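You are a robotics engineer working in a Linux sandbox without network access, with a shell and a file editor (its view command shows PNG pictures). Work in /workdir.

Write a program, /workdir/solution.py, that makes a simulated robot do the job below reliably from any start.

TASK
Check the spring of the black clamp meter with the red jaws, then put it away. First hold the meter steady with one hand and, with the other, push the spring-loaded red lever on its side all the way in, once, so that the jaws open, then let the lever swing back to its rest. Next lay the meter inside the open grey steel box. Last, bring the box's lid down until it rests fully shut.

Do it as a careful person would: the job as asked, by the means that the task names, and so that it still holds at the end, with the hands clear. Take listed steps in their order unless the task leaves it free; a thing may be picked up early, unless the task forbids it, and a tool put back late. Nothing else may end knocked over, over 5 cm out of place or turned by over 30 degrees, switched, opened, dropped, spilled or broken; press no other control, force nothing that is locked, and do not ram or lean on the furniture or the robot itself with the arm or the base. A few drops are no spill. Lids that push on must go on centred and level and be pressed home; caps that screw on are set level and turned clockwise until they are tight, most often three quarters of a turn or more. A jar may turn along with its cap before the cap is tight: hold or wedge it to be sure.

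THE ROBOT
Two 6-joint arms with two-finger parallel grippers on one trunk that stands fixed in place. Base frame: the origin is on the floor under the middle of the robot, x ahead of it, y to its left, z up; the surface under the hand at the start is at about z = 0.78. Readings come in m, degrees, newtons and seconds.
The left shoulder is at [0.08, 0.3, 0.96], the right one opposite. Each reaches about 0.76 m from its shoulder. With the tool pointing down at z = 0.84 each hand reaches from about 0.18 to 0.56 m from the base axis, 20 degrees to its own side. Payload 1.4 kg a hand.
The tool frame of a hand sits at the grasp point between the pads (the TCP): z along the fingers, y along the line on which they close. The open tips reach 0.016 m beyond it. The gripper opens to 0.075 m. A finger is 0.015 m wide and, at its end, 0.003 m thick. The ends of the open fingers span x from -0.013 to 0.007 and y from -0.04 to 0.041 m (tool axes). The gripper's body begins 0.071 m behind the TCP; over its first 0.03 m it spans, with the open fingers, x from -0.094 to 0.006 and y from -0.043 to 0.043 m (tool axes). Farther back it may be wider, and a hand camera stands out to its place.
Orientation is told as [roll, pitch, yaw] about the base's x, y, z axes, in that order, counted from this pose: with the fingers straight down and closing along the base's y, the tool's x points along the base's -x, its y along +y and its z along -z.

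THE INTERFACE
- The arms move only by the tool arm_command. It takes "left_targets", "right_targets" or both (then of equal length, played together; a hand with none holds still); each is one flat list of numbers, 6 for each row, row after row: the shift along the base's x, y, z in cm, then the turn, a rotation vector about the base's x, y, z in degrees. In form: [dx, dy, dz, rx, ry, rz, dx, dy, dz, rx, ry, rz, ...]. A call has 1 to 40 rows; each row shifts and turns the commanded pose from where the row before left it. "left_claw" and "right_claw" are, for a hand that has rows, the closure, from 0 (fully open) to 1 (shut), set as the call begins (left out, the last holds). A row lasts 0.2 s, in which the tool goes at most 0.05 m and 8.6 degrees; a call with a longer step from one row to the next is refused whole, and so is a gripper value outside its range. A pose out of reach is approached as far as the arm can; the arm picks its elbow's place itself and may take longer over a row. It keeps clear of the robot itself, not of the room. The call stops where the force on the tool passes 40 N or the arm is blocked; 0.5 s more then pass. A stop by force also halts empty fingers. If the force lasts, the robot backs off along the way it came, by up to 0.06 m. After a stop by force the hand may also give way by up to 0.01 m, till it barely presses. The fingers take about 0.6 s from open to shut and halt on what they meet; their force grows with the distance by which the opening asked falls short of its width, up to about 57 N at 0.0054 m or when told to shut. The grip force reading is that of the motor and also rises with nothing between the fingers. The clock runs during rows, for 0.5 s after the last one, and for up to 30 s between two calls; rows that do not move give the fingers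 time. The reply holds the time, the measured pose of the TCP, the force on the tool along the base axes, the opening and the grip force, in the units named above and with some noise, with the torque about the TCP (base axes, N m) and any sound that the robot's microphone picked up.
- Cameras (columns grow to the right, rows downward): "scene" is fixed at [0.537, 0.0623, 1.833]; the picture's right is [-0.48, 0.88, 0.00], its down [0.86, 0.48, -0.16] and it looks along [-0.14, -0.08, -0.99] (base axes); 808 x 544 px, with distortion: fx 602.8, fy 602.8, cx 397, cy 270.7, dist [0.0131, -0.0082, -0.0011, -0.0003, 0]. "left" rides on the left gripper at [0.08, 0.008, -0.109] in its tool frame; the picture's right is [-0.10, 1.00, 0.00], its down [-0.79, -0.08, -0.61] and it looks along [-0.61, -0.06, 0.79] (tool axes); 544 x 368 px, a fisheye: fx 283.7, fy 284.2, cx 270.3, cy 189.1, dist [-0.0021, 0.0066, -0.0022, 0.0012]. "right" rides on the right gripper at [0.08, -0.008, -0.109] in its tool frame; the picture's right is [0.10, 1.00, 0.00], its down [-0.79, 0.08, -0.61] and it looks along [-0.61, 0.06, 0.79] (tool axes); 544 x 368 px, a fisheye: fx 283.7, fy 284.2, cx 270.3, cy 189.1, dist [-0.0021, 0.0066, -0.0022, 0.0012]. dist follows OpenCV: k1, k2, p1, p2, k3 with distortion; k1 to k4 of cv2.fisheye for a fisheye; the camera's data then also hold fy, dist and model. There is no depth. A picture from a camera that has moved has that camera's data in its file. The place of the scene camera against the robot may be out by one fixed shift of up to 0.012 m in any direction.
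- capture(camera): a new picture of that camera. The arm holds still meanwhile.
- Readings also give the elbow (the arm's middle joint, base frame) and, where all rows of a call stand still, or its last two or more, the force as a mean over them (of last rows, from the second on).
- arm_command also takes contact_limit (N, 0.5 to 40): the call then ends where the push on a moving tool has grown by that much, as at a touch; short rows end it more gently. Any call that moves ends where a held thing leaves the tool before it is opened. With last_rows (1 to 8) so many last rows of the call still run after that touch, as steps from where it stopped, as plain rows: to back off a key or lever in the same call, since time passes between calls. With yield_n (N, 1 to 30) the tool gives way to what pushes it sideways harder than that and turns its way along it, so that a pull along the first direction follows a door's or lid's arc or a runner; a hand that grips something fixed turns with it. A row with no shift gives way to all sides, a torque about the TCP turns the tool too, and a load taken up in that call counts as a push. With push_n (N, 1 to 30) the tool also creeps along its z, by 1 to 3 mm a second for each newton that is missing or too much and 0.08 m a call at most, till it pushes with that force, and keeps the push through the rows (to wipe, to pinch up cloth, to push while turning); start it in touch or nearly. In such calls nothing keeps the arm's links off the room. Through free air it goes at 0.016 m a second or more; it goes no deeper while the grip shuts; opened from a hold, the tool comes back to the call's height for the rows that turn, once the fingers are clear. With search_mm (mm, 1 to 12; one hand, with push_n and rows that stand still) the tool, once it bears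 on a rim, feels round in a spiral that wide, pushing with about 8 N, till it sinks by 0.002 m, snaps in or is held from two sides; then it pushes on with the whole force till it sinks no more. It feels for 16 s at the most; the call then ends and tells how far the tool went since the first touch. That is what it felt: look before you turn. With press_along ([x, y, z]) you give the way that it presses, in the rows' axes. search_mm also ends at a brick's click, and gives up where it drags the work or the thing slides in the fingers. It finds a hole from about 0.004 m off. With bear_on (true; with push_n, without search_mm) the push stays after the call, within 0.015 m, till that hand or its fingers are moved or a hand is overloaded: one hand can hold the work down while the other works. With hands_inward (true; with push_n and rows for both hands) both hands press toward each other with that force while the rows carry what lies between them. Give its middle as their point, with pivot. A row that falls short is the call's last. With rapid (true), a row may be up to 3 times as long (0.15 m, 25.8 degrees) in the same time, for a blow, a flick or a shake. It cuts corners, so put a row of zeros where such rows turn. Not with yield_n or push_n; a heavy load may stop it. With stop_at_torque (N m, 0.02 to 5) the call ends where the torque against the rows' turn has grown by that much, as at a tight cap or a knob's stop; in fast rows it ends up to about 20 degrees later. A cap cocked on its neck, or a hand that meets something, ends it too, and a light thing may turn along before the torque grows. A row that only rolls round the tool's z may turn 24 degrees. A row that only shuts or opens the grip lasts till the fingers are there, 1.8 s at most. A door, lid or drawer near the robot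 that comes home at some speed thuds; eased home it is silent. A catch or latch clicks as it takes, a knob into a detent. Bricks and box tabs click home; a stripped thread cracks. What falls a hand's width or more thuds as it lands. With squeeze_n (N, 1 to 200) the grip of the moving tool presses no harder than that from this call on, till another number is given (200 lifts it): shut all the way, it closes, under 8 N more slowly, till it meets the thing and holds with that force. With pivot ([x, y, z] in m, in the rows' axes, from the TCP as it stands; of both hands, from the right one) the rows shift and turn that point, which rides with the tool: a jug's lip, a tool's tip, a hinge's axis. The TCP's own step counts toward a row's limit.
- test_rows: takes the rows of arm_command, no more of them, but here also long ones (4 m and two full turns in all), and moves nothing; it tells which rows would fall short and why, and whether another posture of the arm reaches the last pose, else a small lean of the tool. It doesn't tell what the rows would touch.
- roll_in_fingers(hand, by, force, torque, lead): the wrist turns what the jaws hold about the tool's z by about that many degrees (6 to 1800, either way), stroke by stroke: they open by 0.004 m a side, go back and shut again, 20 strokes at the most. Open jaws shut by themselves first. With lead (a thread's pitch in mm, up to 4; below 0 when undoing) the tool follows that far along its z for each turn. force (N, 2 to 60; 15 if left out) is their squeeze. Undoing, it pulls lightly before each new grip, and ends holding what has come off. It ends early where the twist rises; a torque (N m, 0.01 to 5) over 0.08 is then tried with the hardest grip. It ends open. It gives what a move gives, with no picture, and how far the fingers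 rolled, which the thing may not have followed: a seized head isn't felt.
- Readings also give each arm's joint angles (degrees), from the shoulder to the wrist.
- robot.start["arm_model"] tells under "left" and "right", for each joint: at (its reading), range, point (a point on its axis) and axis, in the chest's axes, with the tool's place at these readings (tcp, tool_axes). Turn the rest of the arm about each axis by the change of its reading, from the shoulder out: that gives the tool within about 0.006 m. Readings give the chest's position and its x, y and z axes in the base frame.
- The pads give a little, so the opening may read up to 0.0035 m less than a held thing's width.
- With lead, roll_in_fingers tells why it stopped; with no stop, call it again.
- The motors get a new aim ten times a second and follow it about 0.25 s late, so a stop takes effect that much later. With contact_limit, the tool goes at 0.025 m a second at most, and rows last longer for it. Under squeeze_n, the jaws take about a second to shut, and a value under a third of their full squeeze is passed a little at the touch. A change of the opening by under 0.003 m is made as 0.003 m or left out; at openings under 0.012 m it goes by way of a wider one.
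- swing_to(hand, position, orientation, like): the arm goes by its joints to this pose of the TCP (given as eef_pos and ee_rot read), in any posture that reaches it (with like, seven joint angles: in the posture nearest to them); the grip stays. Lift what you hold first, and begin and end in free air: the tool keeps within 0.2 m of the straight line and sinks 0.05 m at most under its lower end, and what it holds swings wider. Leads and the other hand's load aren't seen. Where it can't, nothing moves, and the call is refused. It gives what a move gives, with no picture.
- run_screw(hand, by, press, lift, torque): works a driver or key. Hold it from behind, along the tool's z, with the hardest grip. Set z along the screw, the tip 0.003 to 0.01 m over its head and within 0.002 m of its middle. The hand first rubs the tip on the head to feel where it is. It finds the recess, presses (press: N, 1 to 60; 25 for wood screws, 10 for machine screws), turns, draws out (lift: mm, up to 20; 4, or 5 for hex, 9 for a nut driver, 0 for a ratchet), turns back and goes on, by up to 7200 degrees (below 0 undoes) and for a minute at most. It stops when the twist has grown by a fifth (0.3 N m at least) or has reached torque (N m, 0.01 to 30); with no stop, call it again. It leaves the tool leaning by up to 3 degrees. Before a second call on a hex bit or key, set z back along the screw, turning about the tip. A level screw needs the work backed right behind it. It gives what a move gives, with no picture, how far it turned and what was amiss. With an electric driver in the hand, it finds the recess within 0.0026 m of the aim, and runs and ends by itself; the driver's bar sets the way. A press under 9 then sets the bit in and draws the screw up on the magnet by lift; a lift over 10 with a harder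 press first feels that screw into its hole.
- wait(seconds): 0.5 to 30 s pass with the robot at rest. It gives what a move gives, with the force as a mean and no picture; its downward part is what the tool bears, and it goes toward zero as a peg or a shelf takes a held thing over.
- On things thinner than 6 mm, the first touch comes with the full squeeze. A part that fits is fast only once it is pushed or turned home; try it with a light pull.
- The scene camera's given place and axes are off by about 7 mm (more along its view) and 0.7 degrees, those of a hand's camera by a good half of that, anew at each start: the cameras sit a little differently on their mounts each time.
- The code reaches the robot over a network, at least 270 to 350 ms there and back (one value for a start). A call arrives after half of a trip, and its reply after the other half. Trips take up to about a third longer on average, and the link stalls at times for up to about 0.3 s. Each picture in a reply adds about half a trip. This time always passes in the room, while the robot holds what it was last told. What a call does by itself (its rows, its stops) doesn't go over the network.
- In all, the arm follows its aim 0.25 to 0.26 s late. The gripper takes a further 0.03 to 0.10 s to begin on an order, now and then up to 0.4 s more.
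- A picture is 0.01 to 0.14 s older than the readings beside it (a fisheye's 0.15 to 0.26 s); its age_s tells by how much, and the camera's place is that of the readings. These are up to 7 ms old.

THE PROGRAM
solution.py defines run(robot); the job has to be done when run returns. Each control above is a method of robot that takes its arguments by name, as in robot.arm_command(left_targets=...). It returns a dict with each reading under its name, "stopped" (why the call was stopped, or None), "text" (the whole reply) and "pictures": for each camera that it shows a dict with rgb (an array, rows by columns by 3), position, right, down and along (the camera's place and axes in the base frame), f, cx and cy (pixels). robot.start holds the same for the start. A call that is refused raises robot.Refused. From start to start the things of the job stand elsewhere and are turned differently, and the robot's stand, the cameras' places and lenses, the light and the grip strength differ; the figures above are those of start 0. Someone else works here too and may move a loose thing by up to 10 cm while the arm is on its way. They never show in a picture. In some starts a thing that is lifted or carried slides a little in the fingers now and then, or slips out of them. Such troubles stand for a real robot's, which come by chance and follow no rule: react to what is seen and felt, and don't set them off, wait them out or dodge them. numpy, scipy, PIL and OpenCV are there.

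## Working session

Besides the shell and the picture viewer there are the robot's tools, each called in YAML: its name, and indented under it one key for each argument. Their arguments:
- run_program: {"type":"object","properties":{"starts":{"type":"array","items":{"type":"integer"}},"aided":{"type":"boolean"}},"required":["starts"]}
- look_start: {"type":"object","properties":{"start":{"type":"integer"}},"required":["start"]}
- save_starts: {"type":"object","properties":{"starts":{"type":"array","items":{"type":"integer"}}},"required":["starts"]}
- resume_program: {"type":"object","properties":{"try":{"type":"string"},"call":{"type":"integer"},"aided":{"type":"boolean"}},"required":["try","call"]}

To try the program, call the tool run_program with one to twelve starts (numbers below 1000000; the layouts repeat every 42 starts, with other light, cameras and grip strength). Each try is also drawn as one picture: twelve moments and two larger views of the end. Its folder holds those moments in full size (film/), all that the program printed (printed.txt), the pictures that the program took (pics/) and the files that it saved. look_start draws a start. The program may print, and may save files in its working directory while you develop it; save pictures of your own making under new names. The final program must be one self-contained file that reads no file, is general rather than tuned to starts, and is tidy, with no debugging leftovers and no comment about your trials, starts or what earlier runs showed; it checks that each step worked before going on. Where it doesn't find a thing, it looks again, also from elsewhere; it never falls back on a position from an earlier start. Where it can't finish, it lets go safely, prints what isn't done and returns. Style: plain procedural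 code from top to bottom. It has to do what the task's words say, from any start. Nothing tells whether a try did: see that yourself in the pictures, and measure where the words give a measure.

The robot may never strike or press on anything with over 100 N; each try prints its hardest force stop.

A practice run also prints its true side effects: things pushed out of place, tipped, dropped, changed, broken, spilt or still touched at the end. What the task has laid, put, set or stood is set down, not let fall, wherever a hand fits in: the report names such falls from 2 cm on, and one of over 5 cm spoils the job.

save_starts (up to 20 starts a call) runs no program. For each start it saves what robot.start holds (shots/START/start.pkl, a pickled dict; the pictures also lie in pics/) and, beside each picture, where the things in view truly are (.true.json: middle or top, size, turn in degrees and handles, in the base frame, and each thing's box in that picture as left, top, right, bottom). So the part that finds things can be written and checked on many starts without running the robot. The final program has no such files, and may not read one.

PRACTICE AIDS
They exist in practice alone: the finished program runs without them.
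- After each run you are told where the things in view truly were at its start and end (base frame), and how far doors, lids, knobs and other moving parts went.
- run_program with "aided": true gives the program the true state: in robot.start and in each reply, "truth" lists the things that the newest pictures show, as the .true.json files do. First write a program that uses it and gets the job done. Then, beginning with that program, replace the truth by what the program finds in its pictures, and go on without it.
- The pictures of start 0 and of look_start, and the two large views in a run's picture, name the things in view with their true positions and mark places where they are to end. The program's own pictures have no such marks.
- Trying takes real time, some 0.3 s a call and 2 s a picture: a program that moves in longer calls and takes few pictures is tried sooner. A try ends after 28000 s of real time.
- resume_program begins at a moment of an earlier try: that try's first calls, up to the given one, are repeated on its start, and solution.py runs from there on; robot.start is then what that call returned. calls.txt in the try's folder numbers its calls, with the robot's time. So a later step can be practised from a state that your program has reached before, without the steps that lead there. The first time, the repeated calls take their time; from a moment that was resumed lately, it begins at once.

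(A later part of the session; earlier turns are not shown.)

```bash
cd /workdir/dev/parts; cat 80_task.py; cd ..; cat build.py debug.py show.py pics.py lib.py
```

```text
# ---------------------------------------------------------------- the job

done = {"checked": False, "sprang back": False, "laid": False, "shut": False}


def take(hand, approach, grip):
    """Shuts the hand's fingers on the meter where it lies."""
    high = OVER_BOX if in_box(world["meter"]) else HOVER
    travel(hand, shift(0, 0, high) @ world["meter"] @ approach, within=0.01)
    for _ in range(2):
        spot(hand, "meter")
        move(hand, shift(0, 0, 0.034) @ world["meter"] @ approach)
    glide(hand, [world["meter"] @ approach], 0.008, contact_limit=20)
    spot(hand, "meter")
    if not near(tool(hand), world["meter"] @ approach, 0.012, 10):
        raise Setback("the fingers did not get round the meter")
    move(hand, world["meter"] @ approach)
    set_fingers(hand, 1)
    hands[hand]["load"] = inverse(grip) @ shift(*(world["meter"] @ approach - tool(hand))[:3, 3] @ world["meter"][:3, :3])
    check_load(hand)


def release(hand, up):
    if gripping(hand):
        world["meter"] = resting("meter", tool(hand) @ hands[hand]["load"])
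    hands[hand]["load"] = None
    set_fingers(hand, 0)
    follow(hand, [shift(0, 0, up) @ tool(hand)], 0.012)


def check_spring(holder, grip, push):
    """One hand presses the meter to the bench; the other pushes the lever in once and lets it come back."""
    pusher = OTHER[holder]
    take(holder, grip, grip)
    for _ in range(5):
        if strain(holder, -0.012 * UP)[2] > 14:
            break
    travel(pusher, world["meter"] @ PUSH_HOVER @ push, within=0.01)
    spot(pusher, "meter", False)
    set_fingers(pusher, 1)
    for up in (0.016, 0, 0):
        move(pusher, world["meter"] @ shift(0, 0, up) @ PUSH_START @ push)
        spot(pusher, "meter", False)
    rest, inward, steps_in, angle = np.nan_to_num(lever_angle(holder)), world["meter"][:3, 1], 0, 0
    if not gripping(holder):
        raise Setback("the meter is not between the fingers")
    for _ in range(14):
        force = -strain(pusher, 0.01 * inward) @ inward
        angle = lever_angle(holder) - rest
        steps_in += angle > 0.75 * LEVER_TRAVEL
        done["checked"] |= steps_in > 0
        if steps_in > 3 or force > 26:
            break
    done["checked"] |= bool(np.isnan(angle))
    ease(pusher)
    move(pusher, world["meter"] @ PUSH_START @ push, within=0.006)
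    done["sprang back"] = not lever_angle(holder) - rest > 6
    move(pusher, world["meter"] @ PUSH_HOVER @ push, within=0.01)
    park(pusher)
    ease(holder)
    release(holder, HOVER)
    if not done["checked"]:
        raise Setback("the lever did not go in")


def lay(hand, grip, target):
    """Brings the held meter over the target, sets it down there and lets go."""
    def tool_at(up):
        meter = target @ grip @ hands[hand]["load"]
        rise = lowest(place_balls(target, METER_BALLS)) - lowest(place_balls(meter, METER_BALLS))
        return shift(*(target - meter)[:2, 3], rise + up) @ target @ grip

    boxed, within_box = in_box(target), inverse(world["box"]) @ target
    high = OVER_BOX if boxed else 0.022
    travel(hand, tool_at(high))
    check_load(hand)
    for _ in range(2 * boxed):
        spot(hand, "box", False)
        target = world["box"] @ within_box
        move(hand, tool_at(high))
    glide(hand, [tool_at(0.012)], 0.008, contact_limit=20)
    move(hand, tool_at(0.012), within=0.005)
    glide(hand, [tool_at(-0.008)], 0.005, contact_limit=20)
    if (tool(hand) - tool_at(0))[2, 3] > 0.01:
        follow(hand, [tool_at(high)], 0.012)
        raise Setback("the meter met something on its way down")
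    release(hand, OVER_BOX if boxed else HOVER)
    done["laid"] = boxed


def carry(hand, approach, grip, target):
    """Takes the meter to the target; if it cannot be laid there, it is put back."""
    box, within_box = in_box(target), inverse(world["box"]) @ target
    take(hand, approach, grip)
    home = world["meter"]
    move(hand, shift(0, 0, OVER_BOX if in_box(home) else 0.022) @ tool(hand), within=0.008)
    check_load(hand)
    try:
        lay(hand, grip, world["box"] @ within_box if box else target)
    except Setback:
        if hands[hand]["load"] is not None and gripping(hand):
            lay(hand, grip, home @ approach @ inverse(grip))
        raise


def shut_lid():
    """Takes the lid's edge between the open fingers, tips it forward and lets it down."""
    plan = plan_lid()
    if plan is None:
        raise Setback("neither hand can reach the lid")
    hand, way = plan[:2]
    travel(hand, world["box"] @ way[0] @ shift(0, 0, -0.015), within=0.01)
    for _ in range(2):
        spot(hand, "box", False)
        move(hand, world["box"] @ way[0])
    glide(hand, [world["box"] @ way[1]], 0.01, contact_limit=20)
    glide(hand, world["box"] @ way[2:-1], 0.012)
    world["lid"] = 0
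    move(hand, world["box"] @ way[-2], within=0.005)
    glide(hand, [world["box"] @ way[-1]], 0.004)
    done["shut"] = True


def stand_back():
    """Lets go of everything and takes both hands away."""
    for hand in sorted(SIDE, key=lambda hand: hands[hand]["load"] is not None):
        ease(hand)
        if hands[hand]["load"] is not None:
            if gripping(hand):
                height = lowest(place_balls(tool(hand), moving_balls(hand))) - TABLE
                follow(hand, [shift(0, 0, -height - 0.005) @ tool(hand)], 0.005, contact_limit=12)
            release(hand, 0.04)
        park(hand)


def next_move():
    """Looks at the bench and does the next part of the job."""
    if survey(["box", "meter"]):
        raise Setback("the meter or the box is not to be seen")
    if done["laid"] and in_box(world["meter"]):
        return shut_lid()
    step = next_step(done["checked"])
    if step is None:
        raise Setback("neither hand can take the meter")
    return check_spring(*step[1:4]) if step[0] == "check" else carry(*step[1:5])


def run(robot):
    link.update(robot=robot, reading=robot.start)
    for hand in SIDE:
        find_mount(hand, robot.start["pictures"][hand])
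    survey(["box", "meter"])
    for _ in range(12):
        try:
            stand_back()
            if done["shut"]:
                break
            next_move()
        except (Setback, robot.Refused) as trouble:
            print("Setback:", trouble)
    print(done)
"""build.py [RUN:CALL] [extra files]: RUN:CALL embeds the program's state as it was before the next call"""
import glob,sys,pickle,base64
src=''.join(open(f).read() for f in sorted(glob.glob('/workdir/dev/parts/*.py')))
for f in sys.argv[1:]:
    if ':' in f:
        run,n=f.split(':');L=pickle.load(open(glob.glob(f'/workdir/runs/{run}*')[0]+'/log.pkl','rb'))
        e=[e for e in L if e['n']==int(n)+1][0]
        b=base64.b64encode(pickle.dumps((pickle.loads(e['world']),pickle.loads(e['hands']),e['shift'],e.get('done',{}),e['reading'] and {k:v for k,v in e['reading'].items() if k not in('pictures','truth','arm_model')}))).decode()
        src+=f'\nimport pickle,base64\ndef restore_state(robot):\n    w,h,s,d,r=pickle.loads(base64.b64decode({b!r}));world.update(w);done.update(d)\n    for k in h: hands[k].update(h[k])\n    link.update(robot=robot,reading=r,scene_shift=s)\n'
    else: src+='\n'+open('/workdir/dev/'+f).read()
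open('/workdir/solution.py','w').write(src.rstrip()+'\n')
compile(src,'solution.py','exec')
# ================= development only
import pickle,warnings,time,traceback
warnings.simplefilter('ignore')
np.set_printoptions(precision=1,suppress=True,linewidth=200)
LOG=[];OUT=open('trace.txt','w')
def say(*a): print(*a,file=OUT,flush=True)
def _err(A,B): return np.round(np.r_[(A[:3,3]-B[:3,3])*1000,spin_of(A@inverse(B))],1)
TRUTH={}
def _truth(r):
    for t in r.get('truth',[]):
        if t['name']=='clamp meter': TRUTH['meter']=shift(*t['centre'])@spin(0,0,t['yaw']);TRUTH['tilt']=t.get('tilt')
        if t['name']=='cash box' and 'centre' in t: TRUTH['box']=shift(*t['centre'][:2],TABLE)@spin(0,0,t['yaw']);TRUTH['btilt']=t.get('tilt')
        if t['name']=='cash box lid': TRUTH['lid']=t['now']
        if t['name']=='clamp meter jaw lever': TRUTH['lever']=t['now']
def _p(T): return '(%d %d %d y%d)'%(*np.round(1000*T[:3,3]),round(yaw_of(T)))
class Spy:
    def __init__(s,robot): s.r=robot;s.start=robot.start;s.Refused=robot.Refused;s.n=0;_truth(robot.start)
    def __getattr__(s,name):
        def f(**kw):
            state={'world':pickle.dumps(world),'hands':pickle.dumps(hands),'done':dict(done),'shift':link['scene_shift'],'reading':link['reading']}
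            r=getattr(s.r,name)(**kw);s.n+=1;_truth(r)
            keep=dict(r,pictures={c:dict(p,rgb=cv2.imencode('.png',p['rgb'])[1]) for c,p in r.get('pictures',{}).items()})
            state['reading']={k:v for k,v in state['reading'].items() if k!='pictures'}
            LOG.append({'n':s.n,'name':name,'kw':kw,'reply':keep,'truth':dict(TRUTH),**state})
            extra=[l for l in r['text'].split('\n') if l and not any(l.startswith(k) for k in ('t:','left_','right_','chest','left joints','right joints','pic','['))]
            if name=='capture':
                say(s.n,'cap',kw['camera'],*(('lever',TRUTH.get('lever'),'lid',TRUTH.get('lid'),'M',_p(TRUTH['meter']),TRUTH['tilt'],'B',_p(TRUTH['box']),TRUTH['btilt']) if 'meter' in TRUTH and 'box' in TRUTH else ()))
            else:
                h='left' if 'left_targets' in kw else 'right'
                say(s.n,'t%.0f'%r['t'],h[0],len(kw.get(h+'_targets',[]))//6,r['stopped'] or '',np.array(r[h+'_eef_pos'])*1000,'F',np.array(r[h+'_force']),'gap %.1f'%(1000*r[h+'_finger_gap']),' '.join(extra)[:150])
            return r
        return f
_adopt=adopt
def adopt(hand,name,T):
    old=world[name];same=_adopt(hand,name,T)
    say('  adopt',hand,name,same,'rise %.1f'%(1000*hands[hand]['rise']),'twist',hands[hand]['twist'],'mount %.2f'%hands[hand]['mount_match'],'change',_err(world[name],old)[:2],'err',_err(world[name],TRUTH[name])[[0,1,5]] if name in TRUTH else '')
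    return same
_locate=locate
def locate(view,model,*a,**k):
    f=_locate(view,model,*a,**k)
    if LOG: LOG[-1].setdefault('fits',[]).append(('meter' if model is METER else 'box' if model is BOX else 'fingers',view['camera'],f))
    return f
_best_of=best_of
def _wrap(name,after):
    inner=globals()[name]
    def f(*a,**k):
        n=len(LOG)
        try: r=inner(*a,**k)
        except Setback as e:
            say('  !!',name,e);raise
        finally:
            for e in LOG[n:] if name in('spot','survey','check_load','lever_angle') else []:
                for kind in('meter','box'):
                    F=[x[2] for x in e.get('fits',[]) if x[0]==kind]
                    if F:
                        b=_best_of(F);say('  fit',e['n'],kind,'%.2f/%d a%.1f mv%d n%d'%(b['match'],b['points'],b['angle'],b['moving'],len(F)))
        if after: after(r,*a)
        return r
    globals()[name]=f
def _idx(L,G): return [i for i,(g,_) in enumerate(L) if np.allclose(g,G)]
def _step(r,*a):
    if r is None: return
    m='== check %s g%s p%s %.1f'%(r[1],_idx(GRIPS,r[2]),_idx(PUSHES,r[3]),r[-1]) if r[0]=='check' else '== carry %s g%s roll%d to %s%s %.1f'%(r[1],_idx(GRIPS,r[3]),apart(r[2],r[3])[1],_p(r[4]),' BOX' if in_box(r[4]) else '',r[-1])
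    say(m,'from',_p(world['meter']))
_wrap('spot',None);_wrap('survey',lambda r,*a:say('  survey missing',r,'edge %.3f'%world['edge'],*[_p(world[k]) for k in('meter','box') if world[k] is not None]))
_wrap('check_load',lambda r,h:say('  load',_err(inverse(hands[h]['load']),np.eye(4))[:3],'tilt %.1f'%tilt_of(tool(h)@hands[h]['load'])))
_wrap('lever_angle',lambda r,h:say('  angle %.1f'%r,'pusher at',(inverse(world['meter'])@tool(OTHER[h]))[:3,3]*1000))
_wrap('next_step',_step);_wrap('next_move',None);_wrap('stand_back',None)
_wrap('plan_lid',lambda r:say('== lid',r and (r[0],r[1][-2][:3,3]*1000,r[2:])))
_run=run
def run(robot):
    try: _run(Spy(robot))
    finally: pickle.dump(LOG,open('log.pkl','wb'))
"""show.py run [n n n...] : captures of a run with best fits"""
from lib import *
import sys
def get(run):
    d=glob.glob(f'/workdir/runs/{run}*')[0]
    L=pickle.load(open(d+'/log.pkl','rb'))
    for e in L:
        for p in e['reply'].get('pictures',{}).values():
            if p['rgb'].ndim<3: p['rgb']=cv2.imdecode(p['rgb'],1)
    return L
def restore(e):
    world.clear();world.update(pickle.loads(e['world']));hands.update(pickle.loads(e['hands']));link['reading']=e['reading'];link['scene_shift']=e['shift']
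    class R:
        def capture(s,camera): return e['reply']
    link['robot']=R()
    return look(e['kw']['camera'])
if __name__=='__main__':
    L=get(sys.argv[1]);ns=[int(a) for a in sys.argv[2:]];ims=[]
    for e in L:
        if e['name']!='capture' or (ns and e['n'] not in ns): continue
        v=restore(e);items=[];txt=''
        for name in ('meter','box'):
            F=[f for f in e.get('fits',[]) if f[0]==name]
            if F:
                _,v['camera'],f=max(F,key=lambda f:f[2]['score']);items.append((MODELS[name],f['pose'],f['angle'],(0,255,0) if name=='meter' else (0,255,255)));txt+=' %s %.2f/%d'%(name,f['match'],f['points'])
        im=draw(v,items,1,os.environ.get('MASK','0')=='1')
        if im.shape[0]!=368: im=cv2.resize(im,(544,368),interpolation=cv2.INTER_AREA)
        cv2.putText(im,'%d %s'%(e['n'],e['kw']['camera'])+txt,(5,360),0,0.55,(255,255,0),1,cv2.LINE_AA);ims.append(im)
    sheet(ims,min(len(ims),4 if len(ims)>9 else 3))
"""pics.py RUN n[:x0,y0,x1,y1] ... raw captures, brightened"""
from show import *
L={e['n']:e for e in get(sys.argv[1])};ims=[]
for a in sys.argv[2:]:
    n,_,c=a.partition(':');e=L[int(n)]
    im=e['reply']['pictures'][e['kw']['camera']]['rgb'][:,:,::-1].copy()
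    if c: x0,y0,x1,y1=map(int,c.split(','));im=im[y0:y1,x0:x1]
    im=cv2.resize(np.uint8(255*(im/255.)**0.6),(544,368),interpolation=cv2.INTER_CUBIC)
    cv2.putText(im,'%s lever %s lid %s'%(n,e['truth'].get('lever'),e['truth'].get('lid')),(5,360),0,0.6,(255,255,0),1,cv2.LINE_AA);ims.append(im)
sheet(ims,min(3,len(ims)))
import glob,os,pickle,json,warnings,time
warnings.simplefilter('ignore')
for f in sorted(glob.glob('/workdir/dev/parts/*.py')): exec(compile(open(f).read(),f,'exec'))
np.set_printoptions(precision=4,suppress=True,linewidth=170)
STARTS=sorted(int(d) for d in os.listdir('/workdir/shots') if os.path.exists(f'/workdir/shots/{d}/start.pkl'))
def load(s):
    st=pickle.load(open(f'/workdir/shots/{s}/start.pkl','rb'))
    T=json.load(open(f'/workdir/shots/{s}/pics/000_scene.true.json'))['things']
    return (st,)+true_poses(T)
def true_poses(T):
    m=[t for t in T if t['name']=='clamp meter'];b=[t for t in T if t['name']=='cash box' and 'centre' in t]
    return (shift(*m[0]['centre'])@spin(0,0,m[0]['yaw']) if m else None),(shift(*b[0]['centre'][:2],TABLE)@spin(0,0,b[0]['yaw']) if b else None)
def d_tool(r,h): return pose(Rotation.from_euler('xyz',r[h+'_ee_rot'],degrees=True).as_matrix(),r[h+'_eef_pos'])@DOWN
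def d_cam(p): return pose(Rotation.from_matrix(np.array([p['right'],p['down'],p['along']]).T).as_matrix(),p['position'])
def d_view(r,pic,cam,cov=True):
    B=[]
    for h in SIDE:
        q=np.delete(r[h+'_joint angles'],2);g=r[h+'_finger_gap']
        if h==cam:
            if cov: B.append(place_balls(d_tool(r,h),np.vstack([finger_balls(g),PALM_BALLS]))+[0,0,0,0.004])
        else: B.append(body_balls(h,q,hand_balls(g))+[0,0,0,0.012])
    return make_view(pic,d_cam(pic),np.vstack(B))
def draw(view,items,sc=1,mask=True):
    im=view['rgb'][:,:,::-1].copy()
    if mask: im[view['reach']<FAR]=im[view['reach']<FAR]*0.7+np.array([60,0,0])
    im=cv2.resize(im,None,fx=sc,fy=sc,interpolation=cv2.INTER_CUBIC)
    for model,T,a,col in items:
        p,mv,c,n,_=outline(view,model,T,a)
        for u,v in project(view,place(inverse(view['camera'])@T,posed(model,p,mv,a))):
            cv2.circle(im,(int((u+.5)*sc*8-4),int((v+.5)*sc*8-4)),8,col,-1,cv2.LINE_AA,3)
    return im
def sheet(ims,cols,path='/workdir/view/c1.png'):
    ims=list(ims)
    while len(ims)%cols: ims.append(np.zeros_like(ims[0]))
    cv2.imwrite(path,np.vstack([np.hstack(ims[i:i+cols]) for i in range(0,len(ims),cols)]))
def err(A,B): return np.round(np.r_[(A[:3,3]-B[:3,3])*1000,spin_of(A@inverse(B))],1)
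def d_mount(r,pic,h):
    v=make_view(pic,d_cam(pic),np.zeros((0,4)));tool=d_tool(r,h);m=fingers_model(r[h+'_finger_gap'])
    g=locate(v,m,tool,0,(.003,.003,.006,.2,.2,.2,.1),v['camera'],8)
    return inverse(g['pose'])@v['camera'],g['match']
def d_hview(r,pic,h,mount):
    B=[]
    for k in SIDE:
        q=np.delete(r[k+'_joint angles'],2);g=r[k+'_finger_gap']
        if k==h: B.append(place_balls(d_tool(r,k),np.vstack([finger_balls(g),PALM_BALLS]))+[0,0,0,0.002])
        else: B.append(body_balls(k,q,hand_balls(g))+[0,0,0,0.012])
    return make_view(pic,d_tool(r,h)@mount,np.vstack(B))
```

```bash
cd /workdir; ls runs; sed -n 1,175p runs/012*/trace.txt | cut -c1-170
```

```text
003_start0
004_start10
005_start2
006_start10
007_start11
007_start3
008_start28
009_start10
010_start10
011_start10
012_start10
1 cap scene lever -0.0 lid 105.0 M (436 -93 795 y135) 0 B (394 249 780 y-91) 0
  fit 1 meter 1.00/216 a-0.0 mv70 n6
  fit 1 box 0.80/133 a105.0 mv32 n6
  survey missing [] edge 0.288 (423 -86 795 y135) (379 253 780 y-91)
2 t5 l 9  [311.  297.8 930.6] F [ 4.1 -1.1  0.6] gap 75.1 
3 t9 l 15  [235.9 554.9 945.3] F [-0.6 -2.  -1.4] gap 75.1 
4 t13 r 15  [ 237.  -552.9  945.5] F [-1.7  6.3 -2.6] gap 75.1 
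5 cap scene lever -0.0 lid 105.0 M (436 -93 795 y135) 0 B (394 249 780 y-91) 0
  fit 5 meter 1.00/216 a-0.0 mv70 n1
  fit 5 box 0.72/232 a105.0 mv72 n1
  survey missing [] edge 0.288 (423 -86 795 y135) (379 252 780 y-92)
== check right g[10] p[7] 7.7 from (423 -86 795 y135)
6 t20 r 19  [ 465.7 -130.2  866. ] F [-13.8  -3.7  -0.4] gap 75.1 
7 cap right lever -0.0 lid 105.0 M (436 -93 795 y135) 0 B (394 249 780 y-91) 0
  adopt right meter True rise 4.3 twist [-0.   1.3  1.8] mount 1.00 change [12.7 -3.3] err [-0.6  4.   0.1]
  fit 7 meter 0.96/188 a-0.0 mv43 n1
8 t23 r 5  [ 476.7 -127.6  831.1] F [1.5 0.1 0.2] gap 75.1 
9 cap right lever -0.0 lid 105.0 M (436 -93 795 y135) 0 B (394 249 780 y-91) 0
  adopt right meter True rise 4.4 twist [-0.1  0.7  2. ] mount 1.00 change [0.7 0.8] err [0.1 4.8 0.1]
  fit 9 meter 0.95/163 a0.0 mv31 n1
10 t26 r 7  [ 476.9 -130.6  797.7] F [0.2 0.7 1.1] gap 75.1 
11 cap right lever -0.0 lid 105.0 M (436 -93 795 y135) 0 B (394 249 780 y-91) 0
  adopt right meter True rise 4.2 twist [0.  0.5 1.7] mount 1.00 change [ 0.8 -1.9] err [1.  2.9 0.1]
  fit 11 meter 0.90/146 a0.0 mv24 n1
12 t28 r 1  [ 477.3 -130.5  797.4] F [0.5 0.3 2. ] gap 59.8 
13 cap right lever -0.0 lid 105.0 M (436 -93 795 y135) 0 B (394 249 780 y-91) 0
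  fit 13 meter 0.94/125 a0.0 mv24 n1
  load [-57.1   0.1   6.7] tilt 0.3
14 t31 r 6  [ 478.1 -130.2  796.3] F [1.9 0.1 5.6] gap 59.8 
15 t33 r 6  [ 478.4 -130.3  795.7] F [1.9 0.8 8.5] gap 59.8 
16 t35 r 6  [ 478.3 -130.6  795.2] F [ 4.7  1.3 12.8] gap 59.8 
17 t37 r 6  [ 478.3 -130.1  794.5] F [ 1.4 -0.4 16.8] gap 59.8 
18 t45 l 35  [511.7 -30.3 853.3] F [-2.6  1.3  0.8] gap 75.1 
19 cap left lever -0.0 lid 105.0 M (437 -92 795 y135) 0 B (394 249 780 y-91) 0
  adopt left meter True rise -8.3 twist [-1.2  3.8 -1.1] mount 0.84 change [  0.2 -14.5] err [  0.1 -12.6   0.1]
  fit 19 meter 0.82/126 a0.0 mv25 n1
20 t47 l 1  [511.9 -29.9 848.7] F [1.9 0.1 1.4] gap 0.0 
21 t49 l 6  [491.1 -60.1 823.3] F [ 7.9 -3.4 -0.8] gap 0.0 
22 cap left lever -0.0 lid 105.0 M (437 -92 795 y135) 0 B (394 249 780 y-91) 0
  adopt left meter True rise -12.7 twist [-1.1  3.9 -1.5] mount 0.84 change [-0.5 -2.1] err [ -0.3 -14.8   0.1]
  fit 22 meter 0.67/127 a0.0 mv38 n1
23 t51 l 3  [491.1 -63.2 818. ] F [-3.4  2.1  2.2] gap 0.0 
24 t52 l 2  [492.5 -64.8 813.2] F [-3.1  2.1  1.8] gap 0.0 
25 cap left lever -0.0 lid 105.0 M (437 -92 795 y135) 0 B (394 249 780 y-91) 0
  adopt left meter True rise -12.3 twist [-0.8  3.8 -1.5] mount 0.84 change [-0.5  0.3] err [ -0.9 -14.4   0.1]
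  fit 25 meter 0.60/132 a0.0 mv34 n1
26 cap left lever -0.0 lid 105.0 M (437 -92 795 y135) 0 B (394 249 780 y-91) 0
  adopt left meter True rise -12.5 twist [-0.8  3.7 -1.6] mount 0.84 change [0.1 0.3] err [ -0.7 -14.1   0.1]
  fit 26 meter 0.60/133 a0.0 mv36 n1
27 cap right lever -0.0 lid 105.0 M (437 -92 795 y135) 0 B (394 249 780 y-91) 0
28 cap left lever -0.0 lid 105.0 M (437 -92 795 y135) 0 B (394 249 780 y-91) 0
  fit 27 meter 0.88/122 a0.9 mv19 n3
  fit 28 meter 0.61/133 a0.0 mv37 n3
  angle 0.0 pusher at [-10.6 -68.9   5.7]
29 t57 l 5  [486.4 -71.8 809.9] F [ 3.9 -1.5  0.8] gap 0.0 
30 cap right lever -0.0 lid 105.0 M (437 -92 795 y135) 0 B (394 249 780 y-91) 0
31 cap left lever -0.0 lid 105.0 M (437 -92 795 y135) 0 B (394 249 780 y-91) 0
  fit 30 meter 0.91/108 a1.3 mv13 n3
  fit 31 meter 0.61/136 a0.3 mv37 n3
  angle 0.3 pusher at [-11.3 -59.7   2.4]
32 t60 l 5  [485.8 -73.  810.1] F [ 6.6 -0.7  1.6] gap 0.0 
33 cap right lever -0.0 lid 105.0 M (437 -92 795 y135) 0 B (394 249 780 y-91) 0
34 cap left lever -0.0 lid 105.0 M (437 -92 795 y135) 0 B (394 249 780 y-91) 0
  fit 33 meter 0.90/108 a1.6 mv12 n3
  fit 34 meter 0.61/132 a0.3 mv38 n3
  angle 0.3 pusher at [-11.7 -58.4   2.6]
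35 t63 l 5  [482.8 -78.7 810.6] F [ 6.5 -1.   2.3] gap 0.0 
36 cap right lever 0.4 lid 105.0 M (437 -92 795 y135) 0 B (394 249 780 y-91) 0
37 cap left lever 0.4 lid 105.0 M (437 -92 795 y135) 0 B (394 249 780 y-91) 0
  fit 36 meter 0.92/97 a1.5 mv4 n3
  fit 37 meter 0.61/127 a0.5 mv39 n3
  angle 0.5 pusher at [-13.6 -52.2   3.1]
38 t66 l 5  [481.8 -79.9 811. ] F [7.3 2.4 1.5] gap 0.0 
39 cap right lever 0.7 lid 105.0 M (437 -92 795 y135) 0 B (394 249 780 y-91) 0
40 cap left lever 0.7 lid 105.0 M (437 -92 795 y135) 0 B (394 249 780 y-91) 0
  fit 39 meter 0.94/93 a-0.2 mv2 n3
  fit 40 meter 0.67/127 a1.1 mv43 n3
  angle 1.1 pusher at [-13.7 -50.7   3.5]
41 t69 l 5  [480.7 -82.8 811.5] F [8.1 1.9 2.7] gap 0.0 
42 cap right lever 3.1 lid 105.0 M (436 -92 795 y135) 0 B (394 249 780 y-91) 0
43 cap left lever 3.1 lid 105.0 M (436 -92 795 y135) 0 B (394 249 780 y-91) 0
  fit 42 meter 0.96/80 a0.0 mv0 n3
  fit 43 meter 0.67/122 a3.5 mv41 n3
  angle 3.5 pusher at [-15.  -47.9   4. ]
44 t72 l 5  [474.9 -96.3 812.6] F [7.1 0.8 1.5] gap 0.0 
45 cap right lever 21.3 lid 105.0 M (436 -93 795 y135) 0 B (394 249 780 y-91) 0
46 cap left lever 21.2 lid 105.0 M (436 -93 795 y135) 0 B (394 249 780 y-91) 0
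  fit 45 meter 0.99/60 a0.0 mv0 n3
  fit 46 meter 0.65/101 a21.5 mv30 n3
  angle 21.5 pusher at [-20.4 -34.2   5.1]
47 t76 l 5  [473.6 -97.6 812.6] F [8.9 2.3 2. ] gap 0.0 
48 cap right lever 21.6 lid 105.0 M (435 -93 795 y135) 0 B (394 249 780 y-91) 0
49 cap left lever 21.5 lid 105.0 M (435 -93 795 y135) 0 B (394 249 780 y-91) 0
  fit 48 meter 1.00/54 a0.0 mv0 n3
  fit 49 meter 0.71/100 a22.2 mv30 n3
  angle 22.2 pusher at [-20.4 -32.4   5.1]
50 t79 l 5  [472.6 -99.6 813.2] F [9.5 2.2 1.7] gap 0.0 
51 cap right lever 22.3 lid 105.0 M (435 -93 795 y136) 0 B (394 249 780 y-91) 0
52 cap left lever 22.2 lid 105.0 M (435 -93 795 y136) 0 B (394 249 780 y-91) 0
  fit 51 meter 1.00/38 a0.0 mv0 n3
  fit 52 meter 0.70/98 a22.8 mv30 n3
  angle 22.8 pusher at [-21.1 -30.2   5.7]
53 t82 l 5  [ 472.  -100.7  813.3] F [8.8 4.9 3. ] gap 0.0 
54 cap right lever 22.4 lid 105.0 M (435 -94 795 y136) 0 B (394 249 780 y-91) 0
55 cap left lever 22.4 lid 105.0 M (435 -94 795 y136) 0 B (394 249 780 y-91) 0
  fit 54 meter 1.00/14 a0.0 mv0 n3
  fit 55 meter 0.68/98 a23.0 mv31 n3
  angle 23.0 pusher at [-21.5 -29.    5.8]
56 t90 l 32  [491.3 -68.7 812.7] F [-6.6  2.2 -0.1] gap 0.0 
57 cap right lever -0.0 lid 105.0 M (435 -94 795 y135) 0 B (394 249 780 y-91) 0
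58 cap left lever -0.0 lid 105.0 M (435 -94 795 y135) 0 B (394 249 780 y-91) 0
  fit 57 meter 0.89/125 a1.0 mv23 n3
  fit 58 meter 0.65/126 a-0.0 mv37 n3
  angle -0.0 pusher at [-12.5 -65.3   5.2]
59 t94 l 7  [509.7 -42.1 859.5] F [-3.3  0.4 -2.5] gap 0.0 
60 t101 l 30  [239.2 554.4 961.3] F [-1.5 -4.1 -1.6] gap 0.0 
61 t102 l 1  [239.3 555.3 960.8] F [-0.4 -1.8  0.2] gap 75.1 
62 t107 r 21  [ 475.4 -130.5  797. ] F [-3.3 -0.4  1.8] gap 59.8 
63 t108 r 1  [ 474.3 -131.4  797.1] F [-1.  -0.2  1.3] gap 74.8 
64 t111 r 8  [ 477.7 -132.3  852.9] F [ 0.5 -0.2 -0.7] gap 74.8 
65 t114 r 9  [ 424.4 -155.2  934.5] F [5.7 1.3 1. ] gap 74.8 
66 t118 r 17  [ 237.5 -554.   944.7] F [ 3.9 -3.2  2. ] gap 74.8 
67 cap scene lever -0.0 lid 105.0 M (435 -93 795 y135) 0 B (394 249 780 y-91) 0
  fit 67 meter 1.00/216 a-0.0 mv70 n1
  fit 67 box 0.73/232 a105.0 mv74 n1
  survey missing [] edge 0.300 (434 -89 795 y134) (391 249 780 y-92)
== carry left g[0] roll0 to (391 249 799 y98) BOX 1.8 from (434 -89 795 y134)
68 t127 l 31  [ 464.5 -117.8  880. ] F [ 2.6 -1.   0.4] gap 75.1 
69 cap left lever -0.0 lid 105.0 M (431 -36 795 y140) 0 B (394 249 780 y-91) 0
  adopt left meter True rise -12.2 twist [2.1 4.  5.7] mount 0.86 change [ 1.7 42. ] err [  5.1 -11.2  -5.8]
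  fit 69 meter 1.00/95 a0.0 mv0 n7
70 t131 l 7  [458.9 -73.3 840.4] F [ 5.  -4.9  0. ] gap 75.1 
71 t132 l 3  [463.6 -75.7 849.6] F [ 3.5 -2.7 -0.9] gap 75.1 
72 cap left lever -0.0 lid 105.0 M (431 -36 795 y140) 0 B (394 249 780 y-91) 0
  adopt left meter True rise -13.4 twist [1.6 3.9 6. ] mount 0.90 change [-0.4  1.4] err [ 4.7 -9.8 -5.8]
  fit 72 meter 0.97/144 a0.0 mv18 n1
73 t136 l 7  [461.5 -74.3 821.3] F [-0.3 -0.9  2. ] gap 75.1 
74 cap left lever -0.0 lid 105.0 M (431 -36 795 y140) 0 B (394 249 780 y-91) 0
  adopt left meter True rise -12.5 twist [1.8 3.9 5.8] mount 0.90 change [-1. -1.] err [  3.7 -10.9  -5.8]
  fit 74 meter 0.91/147 a-0.0 mv21 n1
75 t138 l 2  [460.7 -76.  814.2] F [-6.   6.   1.5] gap 75.1 
76 t139 l 1  [462.  -76.  814.6] F [-4.6  4.6  0.5] gap 59.8 
77 cap left lever -0.0 lid 105.0 M (431 -36 795 y140) 0 B (394 249 780 y-91) 0
  fit 77 meter 0.83/116 a0.0 mv18 n1
  load [-39.2  -0.2   7.2] tilt 0.3
78 t142 l 4  [456.  -69.8 818.4] F [-2.4  3.1 -4.5] gap 59.8 
79 t143 l 4  [460.7 -74.5 832. ] F [ 4.5 -2.6 -3.8] gap 59.8 
80 cap left lever -0.0 lid 105.0 M (429 -34 811 y140) 1 B (394 249 780 y-91) 0
  fit 80 meter 0.87/116 a0.0 mv16 n1
  load [-39.3  -0.2   7.3] tilt 0.9
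81 t149 l 21  [401.9 248.  902.2] F [-3.8 -1.2 -3.9] gap 59.8 
82 t150 l 3  [399.7 250.7 890.1] F [ 3.9  0.7 -2.7] gap 59.8 
83 cap left lever -0.0 lid 105.0 M (386 291 878 y104) 6 B (394 249 780 y-91) 0
  fit 83 meter 0.90/116 a-0.0 mv22 n1
  load [-40.8  -0.2   7. ] tilt 0.1
84 cap left lever -0.0 lid 105.0 M (386 291 878 y104) 6 B (394 249 780 y-91) 0
  !! spot the left hand does not see the box
  fit 84 box 0.40/45 a105.0 mv0 n1
85 t157 l 23  [460.1 -70.5 830.3] F [-2.5  3.2 -2.9] gap 59.8 
86 t158 l 3  [464.8 -76.5 838.2] F [ 2.9 -2.5 -2.6] gap 59.8 
87 cap left lever -0.0 lid 105.0 M (434 -36 817 y140) 1 B (394 249 780 y-91) 0
  fit 87 meter 0.86/116 a0.0 mv16 n1
  load [-39.5  -0.2   7.2] tilt 0.4
88 t161 l 4  [460.  -73.6 823.1] F [-0.8  1.3 -1.5] gap 59.8 
89 t163 l 6  [463.7 -75.6 815.3] F [-2.6  2.1  1.4] gap 59.8 
90 t164 l 1  [466.6 -78.5 817.1] F [-0.3  0.  -0.2] gap 74.8 
91 t166 l 8  [470.  -80.8 877.7] F [-1.1  1.3 -2. ] gap 74.8 
  !! next_move the left hand does not see the box
92 t174 l 33  [237.4 552.1 963.8] F [-2.2 -2.3 -2.2] gap 74.8 
93 cap scene lever -0.0 lid 105.0 M (432 -36 795 y140) 0 B (394 249 780 y-91) 0
  fit 93 meter 1.00/216 a-0.0 mv70 n7
  fit 93 box 0.74/232 a105.0 mv75 n1
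  survey missing [] edge 0.300 (433 10 795 y139) (393 291 780 y-92)
== carry left g[3] roll0 to (393 291 799 y88) BOX 0.7 from (433 10 795 y139)
94 t183 l 27  [462.1 -14.3 877.8] F [-7.   4.6 -0.9] gap 74.8 
```

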